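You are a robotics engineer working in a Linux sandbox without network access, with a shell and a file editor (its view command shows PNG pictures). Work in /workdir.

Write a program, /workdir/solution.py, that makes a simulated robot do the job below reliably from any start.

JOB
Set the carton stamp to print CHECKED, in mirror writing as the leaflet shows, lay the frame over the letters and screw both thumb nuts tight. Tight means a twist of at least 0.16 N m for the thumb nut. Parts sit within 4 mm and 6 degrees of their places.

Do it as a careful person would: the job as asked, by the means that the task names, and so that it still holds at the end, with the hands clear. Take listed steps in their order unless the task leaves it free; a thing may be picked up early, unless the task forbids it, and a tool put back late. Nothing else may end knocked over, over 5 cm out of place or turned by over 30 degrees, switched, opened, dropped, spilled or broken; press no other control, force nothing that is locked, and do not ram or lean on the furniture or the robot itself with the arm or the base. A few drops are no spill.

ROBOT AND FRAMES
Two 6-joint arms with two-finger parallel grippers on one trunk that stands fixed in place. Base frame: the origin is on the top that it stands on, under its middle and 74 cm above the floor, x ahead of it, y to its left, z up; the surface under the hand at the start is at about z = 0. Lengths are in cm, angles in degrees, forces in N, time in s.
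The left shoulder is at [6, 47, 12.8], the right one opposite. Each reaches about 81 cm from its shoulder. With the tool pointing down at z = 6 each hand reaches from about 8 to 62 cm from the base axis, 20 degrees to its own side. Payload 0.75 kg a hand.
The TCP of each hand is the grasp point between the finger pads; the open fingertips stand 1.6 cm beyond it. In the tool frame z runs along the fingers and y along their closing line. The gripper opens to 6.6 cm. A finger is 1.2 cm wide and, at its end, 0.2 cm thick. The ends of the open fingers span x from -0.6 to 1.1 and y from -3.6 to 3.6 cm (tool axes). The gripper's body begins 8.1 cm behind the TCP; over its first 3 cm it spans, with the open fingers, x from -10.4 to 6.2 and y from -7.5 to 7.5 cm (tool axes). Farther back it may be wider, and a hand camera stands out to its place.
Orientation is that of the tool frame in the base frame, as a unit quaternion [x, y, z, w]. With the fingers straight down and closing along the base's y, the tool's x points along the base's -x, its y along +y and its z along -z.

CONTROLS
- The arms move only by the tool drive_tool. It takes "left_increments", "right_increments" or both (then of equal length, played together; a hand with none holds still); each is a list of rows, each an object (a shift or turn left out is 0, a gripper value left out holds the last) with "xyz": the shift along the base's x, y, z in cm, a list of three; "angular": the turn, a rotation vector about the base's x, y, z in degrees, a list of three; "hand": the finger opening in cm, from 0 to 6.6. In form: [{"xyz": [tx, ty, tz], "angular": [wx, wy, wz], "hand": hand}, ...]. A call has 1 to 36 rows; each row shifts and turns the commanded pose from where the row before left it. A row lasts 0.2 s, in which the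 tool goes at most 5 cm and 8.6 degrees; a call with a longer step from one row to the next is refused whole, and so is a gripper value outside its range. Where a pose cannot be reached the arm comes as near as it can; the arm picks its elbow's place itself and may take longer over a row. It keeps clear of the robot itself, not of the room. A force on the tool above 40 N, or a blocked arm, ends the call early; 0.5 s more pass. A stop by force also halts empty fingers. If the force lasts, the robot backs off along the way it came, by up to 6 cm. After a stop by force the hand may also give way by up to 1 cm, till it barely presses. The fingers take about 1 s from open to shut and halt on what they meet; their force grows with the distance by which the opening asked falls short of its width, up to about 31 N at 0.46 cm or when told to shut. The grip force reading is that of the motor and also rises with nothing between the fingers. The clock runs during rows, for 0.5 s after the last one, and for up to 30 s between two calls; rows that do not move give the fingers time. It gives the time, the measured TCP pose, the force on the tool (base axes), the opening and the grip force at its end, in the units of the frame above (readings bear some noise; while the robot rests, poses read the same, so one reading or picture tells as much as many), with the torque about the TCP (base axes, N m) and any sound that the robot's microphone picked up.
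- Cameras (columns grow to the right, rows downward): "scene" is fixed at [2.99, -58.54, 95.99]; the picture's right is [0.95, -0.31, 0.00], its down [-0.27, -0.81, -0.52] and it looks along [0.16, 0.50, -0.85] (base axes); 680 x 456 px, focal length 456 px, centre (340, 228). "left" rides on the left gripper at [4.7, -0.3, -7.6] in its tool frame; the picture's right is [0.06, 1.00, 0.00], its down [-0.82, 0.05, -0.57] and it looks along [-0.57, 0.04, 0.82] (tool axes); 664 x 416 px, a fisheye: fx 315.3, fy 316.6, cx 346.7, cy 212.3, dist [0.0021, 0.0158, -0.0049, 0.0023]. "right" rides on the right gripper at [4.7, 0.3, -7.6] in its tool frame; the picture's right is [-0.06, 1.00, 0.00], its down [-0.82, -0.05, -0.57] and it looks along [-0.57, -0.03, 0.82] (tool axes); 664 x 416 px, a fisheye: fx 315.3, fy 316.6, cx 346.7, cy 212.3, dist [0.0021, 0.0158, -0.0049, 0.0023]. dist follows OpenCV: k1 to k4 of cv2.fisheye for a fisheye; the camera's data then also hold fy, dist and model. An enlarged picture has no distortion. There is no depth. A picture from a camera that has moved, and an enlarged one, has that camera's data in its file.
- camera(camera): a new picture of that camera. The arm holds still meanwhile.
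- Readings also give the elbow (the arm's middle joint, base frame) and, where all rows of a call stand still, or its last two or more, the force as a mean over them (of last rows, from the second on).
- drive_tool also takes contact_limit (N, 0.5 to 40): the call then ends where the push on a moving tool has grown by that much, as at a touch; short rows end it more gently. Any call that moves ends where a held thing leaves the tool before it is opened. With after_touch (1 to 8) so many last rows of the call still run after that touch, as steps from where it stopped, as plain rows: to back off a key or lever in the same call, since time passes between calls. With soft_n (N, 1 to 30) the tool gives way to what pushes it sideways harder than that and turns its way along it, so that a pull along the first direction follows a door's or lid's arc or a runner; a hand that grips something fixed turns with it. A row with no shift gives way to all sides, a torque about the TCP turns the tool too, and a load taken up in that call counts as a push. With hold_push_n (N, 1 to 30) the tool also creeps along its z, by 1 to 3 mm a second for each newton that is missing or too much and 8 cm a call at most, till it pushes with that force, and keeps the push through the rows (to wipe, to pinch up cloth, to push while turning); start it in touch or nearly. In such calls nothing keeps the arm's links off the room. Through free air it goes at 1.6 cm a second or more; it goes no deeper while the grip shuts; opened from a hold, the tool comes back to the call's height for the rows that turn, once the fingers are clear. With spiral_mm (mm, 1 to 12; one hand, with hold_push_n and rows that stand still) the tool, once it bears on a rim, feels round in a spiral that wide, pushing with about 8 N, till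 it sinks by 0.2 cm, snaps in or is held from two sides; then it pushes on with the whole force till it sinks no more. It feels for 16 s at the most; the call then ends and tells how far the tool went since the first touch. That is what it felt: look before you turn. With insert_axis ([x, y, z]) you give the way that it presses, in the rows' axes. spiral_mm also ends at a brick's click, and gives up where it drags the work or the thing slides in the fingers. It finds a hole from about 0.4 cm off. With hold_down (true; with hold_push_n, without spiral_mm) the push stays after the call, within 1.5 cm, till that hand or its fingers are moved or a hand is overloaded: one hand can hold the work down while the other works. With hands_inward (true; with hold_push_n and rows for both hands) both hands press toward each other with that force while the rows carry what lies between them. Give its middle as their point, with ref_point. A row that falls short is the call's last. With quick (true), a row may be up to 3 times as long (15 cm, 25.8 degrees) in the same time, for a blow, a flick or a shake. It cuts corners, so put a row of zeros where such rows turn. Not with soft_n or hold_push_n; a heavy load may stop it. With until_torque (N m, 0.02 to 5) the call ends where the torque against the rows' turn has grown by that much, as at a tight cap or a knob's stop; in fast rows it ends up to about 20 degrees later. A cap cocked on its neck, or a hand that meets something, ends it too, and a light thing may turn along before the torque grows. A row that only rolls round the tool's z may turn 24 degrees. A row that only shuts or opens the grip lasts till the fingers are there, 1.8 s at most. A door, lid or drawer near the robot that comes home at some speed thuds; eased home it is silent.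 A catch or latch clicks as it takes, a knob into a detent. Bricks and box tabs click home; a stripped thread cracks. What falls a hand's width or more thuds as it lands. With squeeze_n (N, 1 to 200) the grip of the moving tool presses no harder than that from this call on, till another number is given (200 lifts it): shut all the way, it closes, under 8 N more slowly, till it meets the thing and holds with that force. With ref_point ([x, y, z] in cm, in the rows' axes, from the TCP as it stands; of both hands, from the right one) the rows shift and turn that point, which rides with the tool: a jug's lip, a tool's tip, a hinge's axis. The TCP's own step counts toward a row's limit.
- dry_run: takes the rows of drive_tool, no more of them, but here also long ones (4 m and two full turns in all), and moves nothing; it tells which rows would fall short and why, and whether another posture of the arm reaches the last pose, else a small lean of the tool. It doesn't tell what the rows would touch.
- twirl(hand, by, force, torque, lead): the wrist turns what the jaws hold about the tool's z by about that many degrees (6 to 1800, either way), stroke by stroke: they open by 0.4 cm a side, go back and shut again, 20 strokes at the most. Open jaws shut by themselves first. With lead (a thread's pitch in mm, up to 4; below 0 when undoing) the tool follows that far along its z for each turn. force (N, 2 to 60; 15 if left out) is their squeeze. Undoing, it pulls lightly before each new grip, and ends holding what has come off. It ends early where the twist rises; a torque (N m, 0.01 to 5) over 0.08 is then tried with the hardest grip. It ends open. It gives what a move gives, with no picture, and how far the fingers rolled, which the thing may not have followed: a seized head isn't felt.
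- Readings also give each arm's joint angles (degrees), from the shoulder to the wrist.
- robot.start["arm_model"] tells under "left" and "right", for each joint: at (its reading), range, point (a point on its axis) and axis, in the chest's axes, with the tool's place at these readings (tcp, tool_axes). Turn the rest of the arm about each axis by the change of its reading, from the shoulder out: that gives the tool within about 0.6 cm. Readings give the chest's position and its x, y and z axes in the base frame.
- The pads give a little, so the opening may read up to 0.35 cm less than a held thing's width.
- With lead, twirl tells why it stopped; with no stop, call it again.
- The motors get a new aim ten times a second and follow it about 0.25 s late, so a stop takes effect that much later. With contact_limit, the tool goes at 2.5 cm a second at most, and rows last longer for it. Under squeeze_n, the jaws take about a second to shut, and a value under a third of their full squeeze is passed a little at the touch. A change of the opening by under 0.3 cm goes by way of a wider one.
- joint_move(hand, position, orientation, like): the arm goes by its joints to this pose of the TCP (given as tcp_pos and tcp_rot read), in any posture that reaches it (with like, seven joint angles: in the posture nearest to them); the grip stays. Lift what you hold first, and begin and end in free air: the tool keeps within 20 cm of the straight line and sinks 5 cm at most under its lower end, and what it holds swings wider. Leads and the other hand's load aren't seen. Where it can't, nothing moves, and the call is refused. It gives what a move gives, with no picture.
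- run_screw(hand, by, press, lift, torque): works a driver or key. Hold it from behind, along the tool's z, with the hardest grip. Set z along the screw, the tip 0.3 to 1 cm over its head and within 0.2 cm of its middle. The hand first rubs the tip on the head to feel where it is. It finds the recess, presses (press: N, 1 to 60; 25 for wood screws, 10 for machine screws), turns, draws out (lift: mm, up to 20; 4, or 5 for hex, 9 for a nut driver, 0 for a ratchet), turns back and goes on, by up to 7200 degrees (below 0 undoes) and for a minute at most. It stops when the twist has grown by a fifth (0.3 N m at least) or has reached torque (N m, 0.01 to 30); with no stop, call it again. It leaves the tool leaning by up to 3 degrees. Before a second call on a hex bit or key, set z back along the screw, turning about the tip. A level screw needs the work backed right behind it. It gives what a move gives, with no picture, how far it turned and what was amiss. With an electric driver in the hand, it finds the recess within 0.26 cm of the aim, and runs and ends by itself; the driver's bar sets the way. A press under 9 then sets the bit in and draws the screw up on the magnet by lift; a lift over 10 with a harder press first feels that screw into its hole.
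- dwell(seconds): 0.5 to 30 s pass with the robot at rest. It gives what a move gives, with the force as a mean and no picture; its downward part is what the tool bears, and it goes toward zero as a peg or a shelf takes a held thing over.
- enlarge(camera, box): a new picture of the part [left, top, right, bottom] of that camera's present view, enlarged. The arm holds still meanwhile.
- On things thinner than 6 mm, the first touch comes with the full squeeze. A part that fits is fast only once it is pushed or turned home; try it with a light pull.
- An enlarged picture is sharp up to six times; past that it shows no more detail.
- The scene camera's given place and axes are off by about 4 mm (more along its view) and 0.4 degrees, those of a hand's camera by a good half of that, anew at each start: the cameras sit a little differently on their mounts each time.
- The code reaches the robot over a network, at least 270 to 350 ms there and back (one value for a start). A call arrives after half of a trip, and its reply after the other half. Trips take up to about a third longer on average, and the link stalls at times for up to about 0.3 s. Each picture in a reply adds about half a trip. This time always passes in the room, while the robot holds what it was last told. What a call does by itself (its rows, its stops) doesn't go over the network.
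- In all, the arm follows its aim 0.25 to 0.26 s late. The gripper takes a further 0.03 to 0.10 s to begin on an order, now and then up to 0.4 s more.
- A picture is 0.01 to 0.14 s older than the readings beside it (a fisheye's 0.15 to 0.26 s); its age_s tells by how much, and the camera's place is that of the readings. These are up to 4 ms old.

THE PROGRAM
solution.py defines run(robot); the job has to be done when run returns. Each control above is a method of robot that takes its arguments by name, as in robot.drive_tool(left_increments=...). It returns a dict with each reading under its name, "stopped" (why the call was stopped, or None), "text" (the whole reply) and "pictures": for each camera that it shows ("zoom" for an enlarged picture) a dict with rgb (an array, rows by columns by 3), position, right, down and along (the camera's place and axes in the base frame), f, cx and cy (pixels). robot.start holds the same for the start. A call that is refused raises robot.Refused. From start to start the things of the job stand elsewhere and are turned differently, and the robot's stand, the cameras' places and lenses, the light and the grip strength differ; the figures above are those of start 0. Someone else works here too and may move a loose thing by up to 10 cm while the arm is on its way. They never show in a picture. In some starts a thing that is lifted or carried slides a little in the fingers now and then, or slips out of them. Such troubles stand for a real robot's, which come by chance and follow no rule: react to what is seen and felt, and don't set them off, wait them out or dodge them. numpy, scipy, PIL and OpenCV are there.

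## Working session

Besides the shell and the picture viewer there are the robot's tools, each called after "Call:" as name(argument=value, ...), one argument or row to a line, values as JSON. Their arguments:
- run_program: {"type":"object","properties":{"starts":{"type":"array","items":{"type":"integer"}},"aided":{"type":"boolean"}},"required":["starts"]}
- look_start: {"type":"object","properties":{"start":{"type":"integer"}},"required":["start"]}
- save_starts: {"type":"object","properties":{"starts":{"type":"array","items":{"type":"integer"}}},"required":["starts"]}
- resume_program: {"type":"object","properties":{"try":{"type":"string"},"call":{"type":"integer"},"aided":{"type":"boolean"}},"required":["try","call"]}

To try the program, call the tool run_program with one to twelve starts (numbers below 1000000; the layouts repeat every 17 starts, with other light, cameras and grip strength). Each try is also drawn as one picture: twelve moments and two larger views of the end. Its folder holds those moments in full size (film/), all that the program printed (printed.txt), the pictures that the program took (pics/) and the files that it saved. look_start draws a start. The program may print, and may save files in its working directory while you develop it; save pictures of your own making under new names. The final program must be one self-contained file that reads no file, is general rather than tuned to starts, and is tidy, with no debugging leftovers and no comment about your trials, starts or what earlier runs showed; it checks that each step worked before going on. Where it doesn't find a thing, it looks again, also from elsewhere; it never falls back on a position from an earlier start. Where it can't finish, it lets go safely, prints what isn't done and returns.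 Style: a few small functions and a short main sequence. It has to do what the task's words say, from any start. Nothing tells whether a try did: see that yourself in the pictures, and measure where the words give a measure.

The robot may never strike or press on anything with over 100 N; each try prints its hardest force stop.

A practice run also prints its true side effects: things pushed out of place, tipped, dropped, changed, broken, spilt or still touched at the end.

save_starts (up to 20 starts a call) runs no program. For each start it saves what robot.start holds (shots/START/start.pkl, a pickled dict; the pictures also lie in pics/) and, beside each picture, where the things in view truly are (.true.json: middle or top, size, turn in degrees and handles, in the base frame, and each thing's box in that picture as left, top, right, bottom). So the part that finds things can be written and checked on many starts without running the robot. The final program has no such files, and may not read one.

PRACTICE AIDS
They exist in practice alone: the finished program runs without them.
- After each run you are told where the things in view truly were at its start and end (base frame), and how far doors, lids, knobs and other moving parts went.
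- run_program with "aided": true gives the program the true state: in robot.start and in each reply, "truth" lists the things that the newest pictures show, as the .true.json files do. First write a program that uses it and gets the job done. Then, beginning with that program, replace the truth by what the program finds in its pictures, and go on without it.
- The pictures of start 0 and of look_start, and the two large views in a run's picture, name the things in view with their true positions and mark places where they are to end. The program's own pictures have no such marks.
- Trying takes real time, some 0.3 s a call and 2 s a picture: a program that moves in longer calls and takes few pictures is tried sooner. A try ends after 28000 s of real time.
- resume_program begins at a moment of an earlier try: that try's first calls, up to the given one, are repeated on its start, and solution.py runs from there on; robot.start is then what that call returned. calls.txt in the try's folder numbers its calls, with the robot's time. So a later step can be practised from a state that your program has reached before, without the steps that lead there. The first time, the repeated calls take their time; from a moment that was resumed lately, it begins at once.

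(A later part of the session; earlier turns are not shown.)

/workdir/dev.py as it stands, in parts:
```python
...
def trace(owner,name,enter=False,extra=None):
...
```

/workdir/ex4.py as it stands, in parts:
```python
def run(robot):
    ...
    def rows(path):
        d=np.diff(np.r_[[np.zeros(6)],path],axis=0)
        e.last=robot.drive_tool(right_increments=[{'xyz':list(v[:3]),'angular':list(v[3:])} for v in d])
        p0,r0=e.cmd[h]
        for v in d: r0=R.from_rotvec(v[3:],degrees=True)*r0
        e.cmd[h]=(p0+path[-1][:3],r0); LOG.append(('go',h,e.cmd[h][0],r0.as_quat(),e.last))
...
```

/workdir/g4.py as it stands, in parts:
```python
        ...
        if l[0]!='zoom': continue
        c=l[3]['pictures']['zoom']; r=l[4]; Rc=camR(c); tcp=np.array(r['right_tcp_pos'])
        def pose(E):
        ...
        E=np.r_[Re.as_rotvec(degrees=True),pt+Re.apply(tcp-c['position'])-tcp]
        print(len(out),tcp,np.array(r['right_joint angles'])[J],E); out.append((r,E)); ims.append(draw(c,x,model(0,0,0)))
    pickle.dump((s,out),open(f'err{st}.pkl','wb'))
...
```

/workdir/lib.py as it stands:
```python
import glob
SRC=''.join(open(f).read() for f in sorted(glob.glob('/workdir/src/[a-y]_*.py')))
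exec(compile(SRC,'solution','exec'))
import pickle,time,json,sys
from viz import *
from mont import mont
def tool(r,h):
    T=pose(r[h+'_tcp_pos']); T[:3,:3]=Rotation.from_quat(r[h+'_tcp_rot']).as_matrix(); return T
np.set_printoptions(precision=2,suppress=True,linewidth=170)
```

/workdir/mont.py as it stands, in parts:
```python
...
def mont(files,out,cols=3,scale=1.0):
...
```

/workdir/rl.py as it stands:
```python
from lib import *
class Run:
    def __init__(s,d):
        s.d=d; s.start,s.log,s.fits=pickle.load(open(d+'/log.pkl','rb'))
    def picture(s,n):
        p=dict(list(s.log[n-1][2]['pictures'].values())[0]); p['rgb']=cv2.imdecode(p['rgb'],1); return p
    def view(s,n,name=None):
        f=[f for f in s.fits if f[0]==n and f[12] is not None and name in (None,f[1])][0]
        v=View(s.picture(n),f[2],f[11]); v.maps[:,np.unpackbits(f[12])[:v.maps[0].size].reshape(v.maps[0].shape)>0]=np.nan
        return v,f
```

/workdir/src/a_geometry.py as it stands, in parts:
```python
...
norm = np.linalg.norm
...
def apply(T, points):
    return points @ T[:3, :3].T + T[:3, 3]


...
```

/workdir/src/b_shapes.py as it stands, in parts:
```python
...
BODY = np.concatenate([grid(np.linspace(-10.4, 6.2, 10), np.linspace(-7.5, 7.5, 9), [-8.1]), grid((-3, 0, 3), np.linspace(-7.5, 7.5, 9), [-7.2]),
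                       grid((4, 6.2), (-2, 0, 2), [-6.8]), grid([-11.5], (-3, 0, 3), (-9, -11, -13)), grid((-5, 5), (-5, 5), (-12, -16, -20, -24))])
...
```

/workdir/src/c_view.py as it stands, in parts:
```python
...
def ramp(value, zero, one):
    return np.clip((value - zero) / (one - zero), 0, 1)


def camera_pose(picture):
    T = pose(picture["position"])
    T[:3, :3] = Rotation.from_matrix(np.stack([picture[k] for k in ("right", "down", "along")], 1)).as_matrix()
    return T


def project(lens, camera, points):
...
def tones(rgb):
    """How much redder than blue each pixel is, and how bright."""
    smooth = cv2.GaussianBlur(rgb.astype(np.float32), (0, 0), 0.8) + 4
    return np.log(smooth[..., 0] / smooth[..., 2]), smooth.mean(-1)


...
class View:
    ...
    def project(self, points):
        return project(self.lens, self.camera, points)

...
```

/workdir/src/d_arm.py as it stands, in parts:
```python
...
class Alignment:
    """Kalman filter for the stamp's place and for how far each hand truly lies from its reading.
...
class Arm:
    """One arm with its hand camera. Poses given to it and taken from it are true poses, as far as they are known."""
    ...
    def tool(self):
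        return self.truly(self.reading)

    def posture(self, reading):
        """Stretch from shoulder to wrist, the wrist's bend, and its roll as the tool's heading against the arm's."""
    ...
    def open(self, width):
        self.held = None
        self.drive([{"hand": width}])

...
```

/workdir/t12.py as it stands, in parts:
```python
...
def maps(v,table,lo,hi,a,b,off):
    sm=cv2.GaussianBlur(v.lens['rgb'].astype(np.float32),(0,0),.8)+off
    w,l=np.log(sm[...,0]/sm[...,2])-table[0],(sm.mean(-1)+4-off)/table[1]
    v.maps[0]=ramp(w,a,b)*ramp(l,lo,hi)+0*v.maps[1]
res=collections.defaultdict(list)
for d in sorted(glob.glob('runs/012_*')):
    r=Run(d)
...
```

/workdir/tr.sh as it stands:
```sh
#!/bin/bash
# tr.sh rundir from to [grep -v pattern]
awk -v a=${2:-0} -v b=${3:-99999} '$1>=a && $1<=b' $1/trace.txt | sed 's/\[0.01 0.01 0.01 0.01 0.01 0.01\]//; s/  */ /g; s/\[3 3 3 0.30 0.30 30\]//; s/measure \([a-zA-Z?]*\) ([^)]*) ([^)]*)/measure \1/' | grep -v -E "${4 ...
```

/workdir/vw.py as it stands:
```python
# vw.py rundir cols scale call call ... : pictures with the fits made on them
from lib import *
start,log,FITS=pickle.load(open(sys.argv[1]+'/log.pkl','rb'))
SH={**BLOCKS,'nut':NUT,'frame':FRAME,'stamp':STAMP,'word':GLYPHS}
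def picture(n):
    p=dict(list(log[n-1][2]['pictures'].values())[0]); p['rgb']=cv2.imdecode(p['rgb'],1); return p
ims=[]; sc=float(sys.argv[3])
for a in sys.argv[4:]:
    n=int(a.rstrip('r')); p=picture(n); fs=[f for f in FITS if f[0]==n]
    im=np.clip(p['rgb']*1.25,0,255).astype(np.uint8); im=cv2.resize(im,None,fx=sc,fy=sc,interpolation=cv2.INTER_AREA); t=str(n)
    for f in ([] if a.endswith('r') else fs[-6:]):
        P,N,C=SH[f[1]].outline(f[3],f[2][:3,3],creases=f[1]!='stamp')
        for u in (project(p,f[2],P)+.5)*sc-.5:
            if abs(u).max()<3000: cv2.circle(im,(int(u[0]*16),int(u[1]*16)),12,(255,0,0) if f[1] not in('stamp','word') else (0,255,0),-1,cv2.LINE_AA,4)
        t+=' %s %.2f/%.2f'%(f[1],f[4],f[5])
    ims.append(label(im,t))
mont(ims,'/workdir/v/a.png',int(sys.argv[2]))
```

```bash
cd /workdir; ./tr.sh runs/012_start16 480 504 'recognise|measure [A-Zn]|< pick|> approach|> find|> pick|measure frame|! screw_nut|recover' 200 | head -14; python3 vw.py runs/012_start16 4 0.45 463 466 466r 479; cp v/a.png v/b.png; python3 vw.py runs/012_start6 4 0.45 124 124r 614 621;  cp v/a.png v/c.png; python3 vw.py runs/012_start10 4 0.45 246 246r 246r 246r; python3 -c "
import cv2,numpy as np
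cv2.imwrite('v/a.png',np.vstack([cv2.imread('v/%s.png'%k) for k in 'bca']))"
```

```text
 480 785.4 move right (14.10 -27.54 4.31 y-119.0 t165.0) 0.15 = True n1 miss [ 0.01 -0.02 -0.02 0.15 -0.04 0.05] F [1.0, 1.0, 0.9]
 481 785.4 inspect right nut(14.57 -26.69 0.33 y1.0 t0.0) = None #481
 486 792.3 STOPPED drive_tool stopped in row 1 (right hand): the force on the tool passed its limit at 48 N (the readings are from after the stop); the commanded pose is now the measured one
 486 792.3 ! move the right arm was stopped: stopped in row 1 (right hand): the force on the tool passed its limit at 48 N (the readings are from after the stop); the commanded pose is now the measure
 486 792.3 ! pick the right arm was stopped: stopped in row 1 (right hand): the force on the tool passed its limit at 48 N (the readings are from after the stop); the commanded pose is now the measure
 488 794.9 > screw_nut nut (9.95 0.00 1.00 y0.0 t0.0)
 488 794.9 < find = nut(14.49 -26.64 0.38 y1.6 t0.0) 
 492 809.1 move right (10.89 -26.75 7.86 y1.6 t155.0) 0.80 = True n1 miss [-0.15 -0.04 -0.47 0.04 0.09 0.03] F [-0.4, 0.2, 0.6]
 493 809.1 inspect right nut(14.49 -26.64 0.38 y1.6 t0.0) = None #493
 493 809.1 < approach = Pick(5.56 right hand(-0.64 0.00 1.14 y-0.0 t155.0) False) 
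 494 813.0 move right (12.79 -27.33 4.18 y0.3 t155.0) 0.15 = True n1 miss [-0.06 -0.09 -0.01 -0.11 0.16 -0.14] F [-0.3, 1.1, 1.5]
 495 813.0 inspect right nut(14.61 -27.32 0.51 y0.3 t0.0) = None #495
 498 817.2 move right (13.98 -27.19 1.61 y0.9 t155.0) 0.10 = True n3 miss [-0.03 -0.09 -0.01 0.07 -0.13 -0.61] F [-1.8, 1.3, 9.6]
 499 818.5 close right = None w 2.31
```

View /workdir/v/a.png

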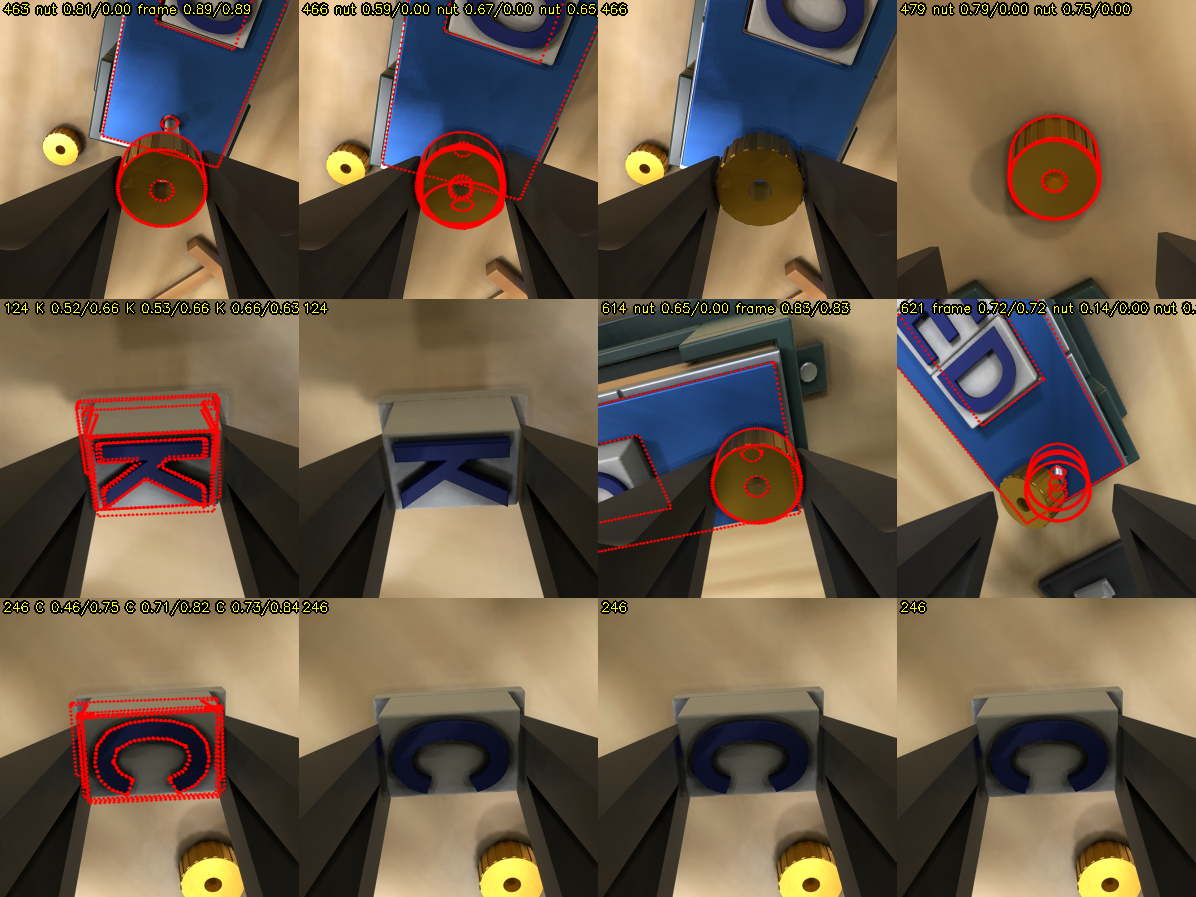

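```bash
cd /workdir; cat > t13.py <<'E'
from rl import *
r=Run('runs/012_start16')
for n in range(480,489):
    name,kw,q=r.log[n-1]
    if name=='drive_tool':
        rows=kw['right_increments']; print(n,np.sum([x.get('xyz',[0,0,0]) for x in rows],0),q['right_tcp_pos'],q['right_contact_force'],q['right_joint angles'])
ims=[[],[],[]]
for d,n in (('16',463),('16',466),('6',614),('6',515)):
    r=Run('runs/012_start'+d); v,f=r.view(n,'nut'); T=f[7]
    u=v.project(T[:3,3]); x,y=np.int32(u)
    def crop(a): return cv2.resize(np.ascontiguousarray(a[max(y-130,0):y+130,max(x-130,0):x+130]),(300,300))
    rgb=v.lens['rgb']; w,l=tones(rgb)
    ims[0].append(crop(np.uint8((rgb/255.)**.6*255)))
    ims[1].append(crop(np.uint8(np.nan_to_num(v.maps[2],nan=.3)[...,None].repeat(3,2)*255)))
    ims[2].append(crop(cv2.applyColorMap(np.uint8(ramp(w-f[11][0],-.5,1.5)*255),cv2.COLORMAP_JET)[...,::-1]))
mont(sum(ims,[]),'v/a.png',4)
# force distribution in free moves
F=[]
for d in sorted(glob.glob('runs/012_*')):
    for l in open(d+'/trace.txt'):
        if ' move ' in l and ' F [' in l: F.append(eval(l.split(' F ')[1]))
F=np.array(F); print(len(F),np.percentile(F[:,2],[1,50,90,95,98,99]),np.percentile(norm(F[:,:2],axis=1),[50,90,99,100]))
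E
python3 t13.py
```

```text
480 [ 0.84  1.1  -4.18] [14.01, -27.61, 4.37] [1.0, 1.0, 0.9] [67.3, -24.6, 0.0, 153.2, 0.4, 38.0, 2.3]
482 [ 0.29  0.59 -2.71] [14.4, -27.07, 1.77] [-0.8, -0.1, 1.7] [66.8, -17.6, 0.0, 154.8, 0.6, 29.4, 1.1]
483 [-0.11  0.12 -0.08] [14.4, -27.06, 1.74] [-3.9, -9.8, 22.9] [66.8, -17.6, 0.0, 154.9, 0.8, 29.1, 1.0]
484 [-0.11  0.11 -0.05] [14.4, -27.05, 1.74] [-1.2, -11.7, 21.8] [66.9, -17.7, 0.0, 155.0, 0.5, 29.0, 1.8]
485 [-0.11  0.1  -0.05] [14.38, -27.05, 1.73] [-3.3, -18.0, 31.2] [67.1, -17.6, 0.0, 154.9, 0.2, 29.0, 2.1]
486 [-0.09  0.1  -0.04] [14.25, -26.94, 1.77] [-3.5, -2.2, 9.9] [67.3, -17.6, 0.0, 154.9, 0.5, 29.1, 1.9]
487 [0 0 0] [14.25, -26.94, 1.78] [-2.3, -2.4, 6.2] [67.2, -17.6, 0.0, 154.9, 1.0, 29.1, 1.4]
488 [0. 0. 4.] [14.24, -27.24, 5.36] [-0.5, 0.3, -2.6] [66.9, -25.1, 0.0, 151.3, 0.8, 40.8, 1.6]
518 [-2.18  0.3   1.4   1.7   9.12 17.78] [1.28 4.3  6.8  8.79]
```

View /workdir/v/a.png

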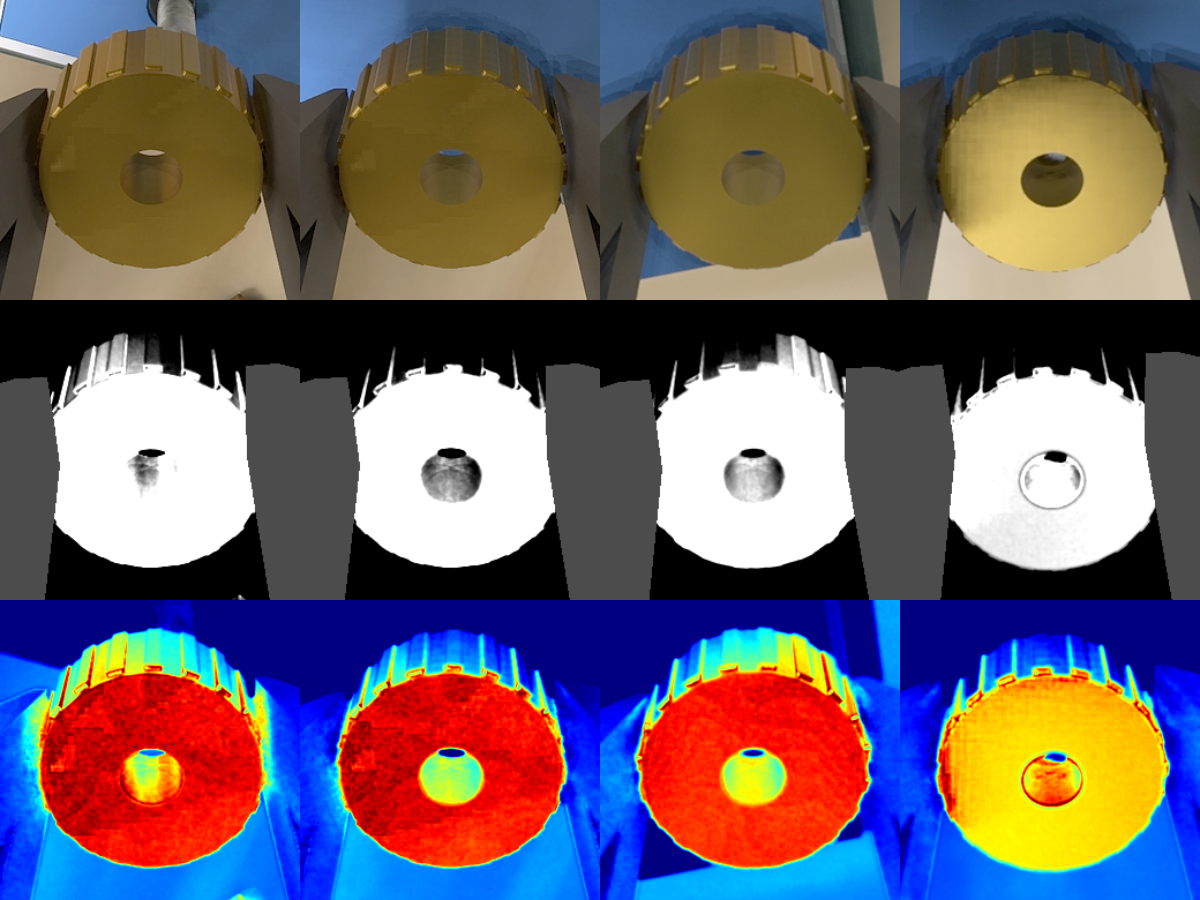

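```bash
cd /workdir; cat > t14.py <<'E'
from rl import *
r=Run('runs/012_start16'); m=r.start['arm_model']['right']
print(m['range']); print(np.array(m['point'])); print(m['at'], m['tcp'])
class Rb: start=r.start
a=Arm(Rb,'right',Alignment())
rows=[]
for d in sorted(glob.glob('runs/012_*')):
    r=Run(d)
    for name,kw,q in r.log:
        if name=='drive_tool' and 'right_increments' in kw:
            rows.append((*a.posture(tool(q,'right')),*q['right_joint angles']))
rows=np.array(rows); i=np.argsort(rows[:,0])
print(rows[i[[0,5,10,20,40,60,-40,-10,-1]]])
print(rows.min(0),rows.max(0))
E
python3 t14.py
```

```text
[[-175.0, 175.0], [-104.0, 70.0], [0.0, 0.0], [2.0, 178.0], [-175.0, 175.0], [-105.0, 126.0], [-175.0, 175.0]]
[[  6.   -47.    -4.8 ]
 [  6.   -47.     0.  ]
 [  6.   -47.     0.  ]
 [ 13.17 -34.34  26.91]
 [ 22.68 -17.56  32.19]
 [ 27.44  -9.17  34.83]
 [ 27.35  -9.29  24.36]]
[60.46, 17.17, 0.0, 57.51, 0.08, 106.15, 60.13] [27.28, -9.41, 14.86]
[[  18.82   28.94   -2.37   67.16   67.1   -17.6     0.    154.9     0.2    29.      2.1 ]
 [  18.95   29.26   -2.35   67.52   67.3   -17.6     0.    154.9     0.5    29.1     1.9 ]
 [  20.72   43.57   67.87   90.27   90.2   -10.      0.    151.2   -35.4    43.5   -68.  ]
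 [  24.02   48.6    44.35   18.72   18.7   -11.      0.    144.6     1.6    48.5   -44.4 ]
 [  27.93   67.     47.68   15.76   15.8   -20.9     0.    136.4     2.2    67.    -47.7 ]
 [  33.3    25.66  126.04   89.6    89.6     8.8     0.    124.5   -32.6    25.6  -125.8 ]
 [  58.54   98.28  -52.     87.25   87.2    37.4     0.     41.      0.4    98.4    51.9 ]
 [  59.06  101.74  130.87   76.91   76.9    38.5     0.     37.      3.1   101.7  -130.9 ]
 [  59.41  101.99  102.97   82.13   82.1    40.2     0.     33.8     0.2   102.1  -102.9 ]]
[  18.82   20.42 -156.79   -1.72   -1.7   -37.6     0.     33.8   -46.6    20.5  -153.4 ] [ 59.41 116.09 153.32 102.62 102.7   44.9    0.   155.    48.6  116.   156.6 ]
```

```bash
cd /workdir; ls runs/012_start14/film | head -20; cat > t15.py <<'E'
from rl import *
ims=[]
for s in (0,3):
    st=pickle.load(open('shots/%d/start.pkl'%s,'rb')); p=st['pictures']['scene']; C=camera_pose(p)
    for h in ('right','left'):
        T=tool(st,h); u=np.int32(project(p,C,apply(T,np.array([[-1,0,-8.]])))[0]); k=4; R=65
        im=cv2.resize(np.uint8((p['rgb'][u[1]-R:u[1]+R,u[0]-R:u[0]+R]/255.)**.6*255),None,fx=k,fy=k,interpolation=cv2.INTER_CUBIC)
        if s==3:
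          for q in (project(p,C,apply(T,BODY[BODY[:,2]>-10]))-u+R+.5)*k: cv2.circle(im,tuple(np.int32(q)),2,(255,0,0),-1)
        ims.append(im)
mont(ims[:2]+ims[2:],'v/a.png',2)
E
python3 t15.py
```

```text
00_0s.png
01_61s.png
02_98s.png
03_138s.png
04_200s.png
05_283s.png
06_439s.png
07_642s.png
08_893s.png
09_1057s.png
10_1245s.png
11_1452s.pngTraceback (most recent call last):
  File "/workdir/t15.py", line 7, in <module>
    im=cv2.resize(np.uint8((p['rgb'][u[1]-R:u[1]+R,u[0]-R:u[0]+R]/255.)**.6*255),None,fx=k,fy=k,interpolation=cv2.INTER_CUBIC)
cv2.error: OpenCV(4.12.0) /io/opencv/modules/imgproc/src/resize.cpp:4208: error: (-215:Assertion failed) !ssize.empty() in function 'resize'
```

View /workdir/v/a.png

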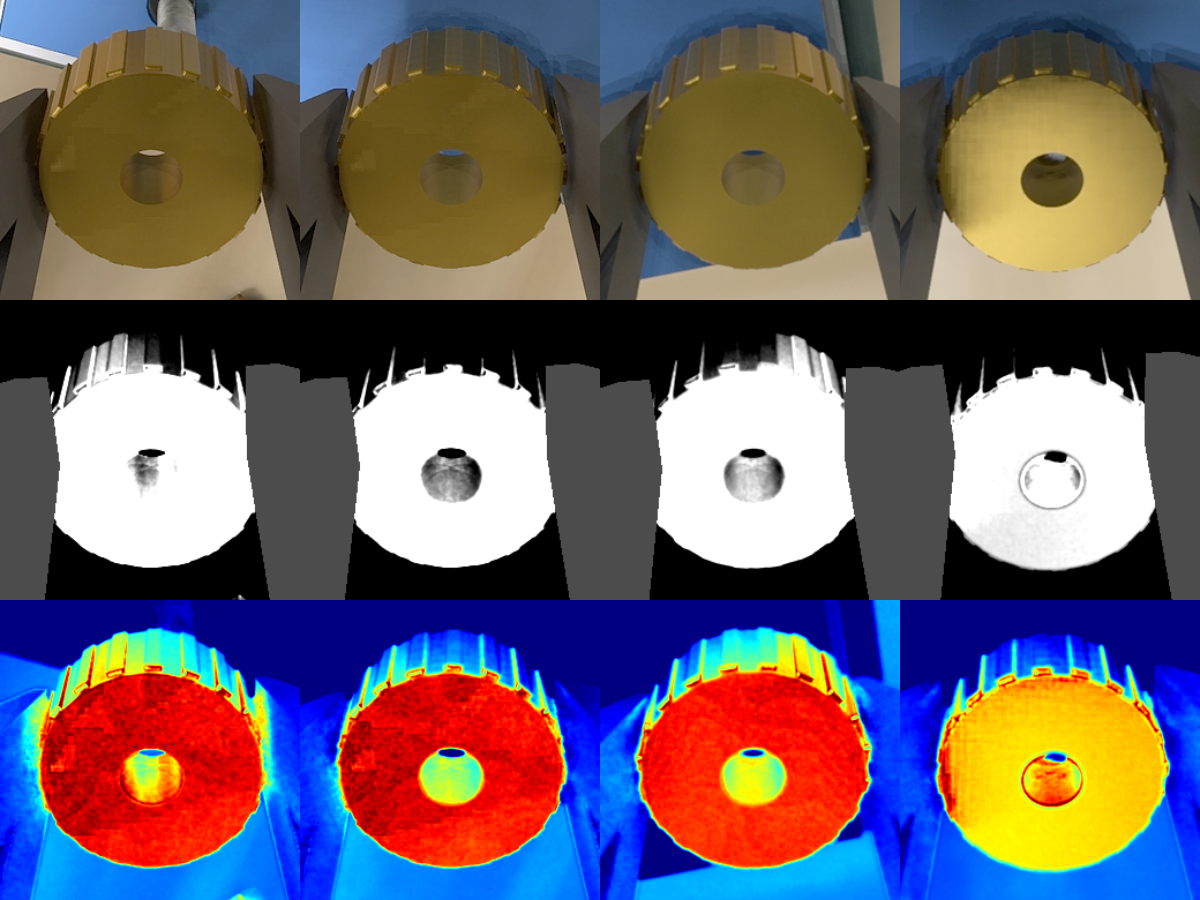

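```bash
cd /workdir; python3 -c "
import cv2,glob,numpy as np
f=sorted(glob.glob('runs/012_start10/film/*.png')); print(cv2.imread(f[0]).shape)
ims=[cv2.imread(f[k]) for k in (2,4,7,9)]
im=np.vstack([np.hstack(ims[:2]),np.hstack(ims[2:])]); s=1300/im.shape[1]
cv2.imwrite('v/a.png',cv2.resize(np.uint8((im/255.)**.7*255),None,fx=s,fy=s,interpolation=cv2.INTER_AREA))"
```

```text
(400, 640, 3)
```

View /workdir/v/a.png

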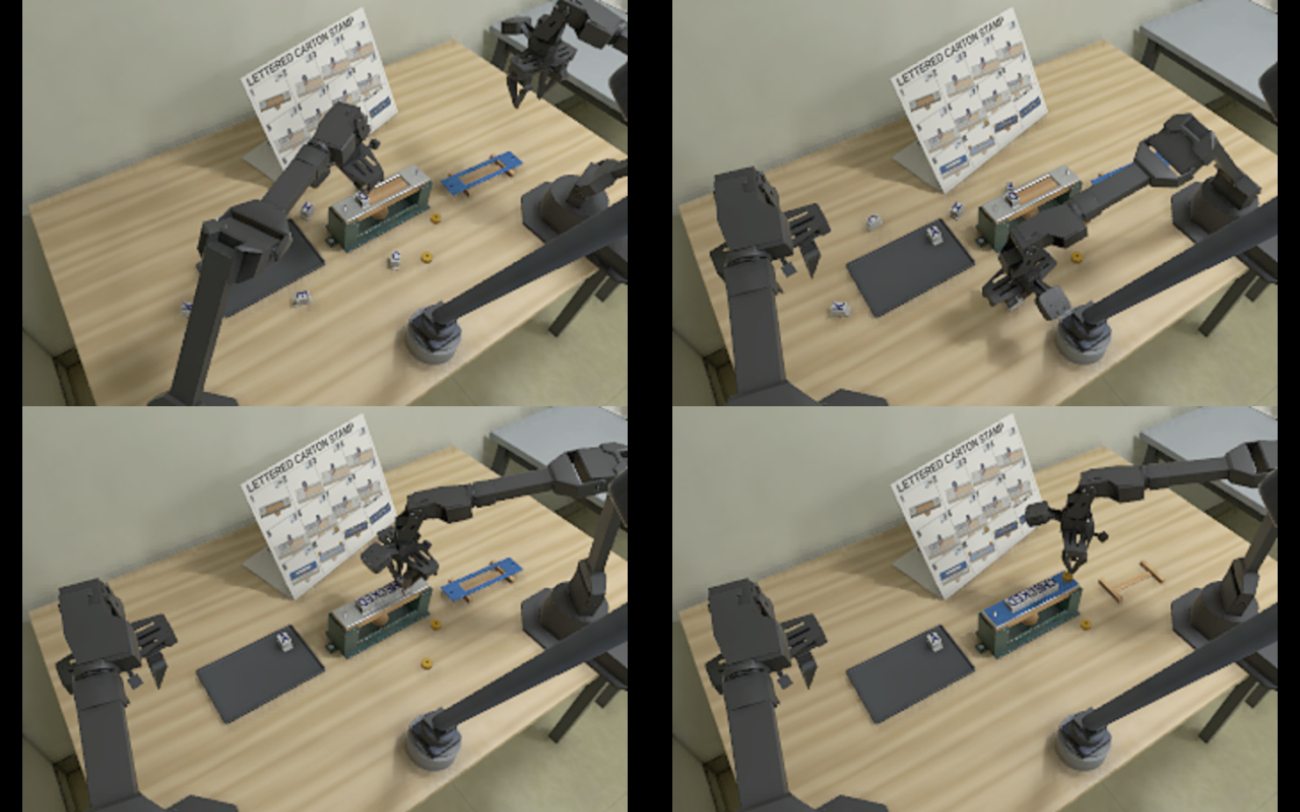

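```bash
cd /workdir; grep -h recognise runs/012_start6/trace.txt | grep -v None | awk '$1>600' | cut -c1-200 | head -8;  python3 vw.py runs/012_start6 3 0.65 659r 660r 632; ./tr.sh runs/012_start16 499 504 | head -5
```

```text
 626 1183.3   recognise  [?] [ 26.36 -24.36   0.  ] [[0 90 0] [0 -90 0] [102 0 0] [-102 0 0] [180 0 0]] 0.90 15 = ?(26.48 -24.43 1.38 y-179.8 t178.3) sh0.66 bl0.00 seen1.00 #626
 655 1239.5   recognise  [nut] [38.5   3.89  0.  ] [[0 0 0]] 0.80 360 = nut(38.74 4.61 0.66 y0.0 t0.2) sh0.62 bl0.00 seen1.00 #641
 666 1284.0   recognise  [?] [26.7  -2.65  0.  ] [[0 90 0] [0 -90 0] [102 0 0] [-102 0 0] [180 0 0]] 0.90 15 = ?(25.32 -3.86 1.47 y-31.6 t179.6) sh0.50 bl0.00 seen1.00 #666
 696 1347.4   recognise  [nut] [38.61  3.85  0.  ] [[0 0 0]] 0.80 360 = nut(38.74 4.76 0.72 y0.1 t0.5) sh0.57 bl0.00 seen1.00 #682
 737 1447.5   recognise  [nut] [38.56  3.95  0.  ] [[0 0 0]] 0.80 360 = nut(38.78 4.67 0.66 y0.1 t0.2) sh0.56 bl0.00 seen1.00 #723
 778 1543.6   recognise  [nut] [38.46  3.74  0.  ] [[0 0 0]] 0.80 360 = nut(38.55 4.82 0.71 y0.1 t0.3) sh0.56 bl0.00 seen1.00 #764
 820 1646.0   recognise  [nut] [38.58  3.91  0.  ] [[0 0 0]] 0.80 360 = nut(38.73 4.56 0.65 y-0.0 t0.3) sh0.60 bl0.00 seen1.00 #806
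 861 1747.1   recognise  [nut] [38.6   3.64  0.  ] [[0 0 0]] 0.80 360 = nut(38.66 4.76 0.70 y0.1 t0.3) sh0.59 bl0.00 seen1.00 #847
 499 818.5 close right = None w 2.31
 501 820.0 measure_held right = None #501 sh0.88 grip [ 0.11 0.01 1.27 0.62 -25.02 0.01]
 501 820.0 < pick = None 
 501 820.0 > set_down right (9.95 0.00 1.00 y0.0 t0.0)
 501 820.0 ! set_down there is no room to set the nut downTraceback (most recent call last):
  File "/workdir/vw.py", line 9, in <module>
    n=int(a.rstrip('r')); p=picture(n); fs=[f for f in FITS if f[0]==n]
                            ~~~~~~~^^^
  File "/workdir/vw.py", line 6, in picture
    p=dict(list(log[n-1][2]['pictures'].values())[0]); p['rgb']=cv2.imdecode(p['rgb'],1); return p
           ~~~~~~~~~~~~~~~~~~~~~~~~~~~~~~~~~~~~~~^^^
IndexError: list index out of range
```

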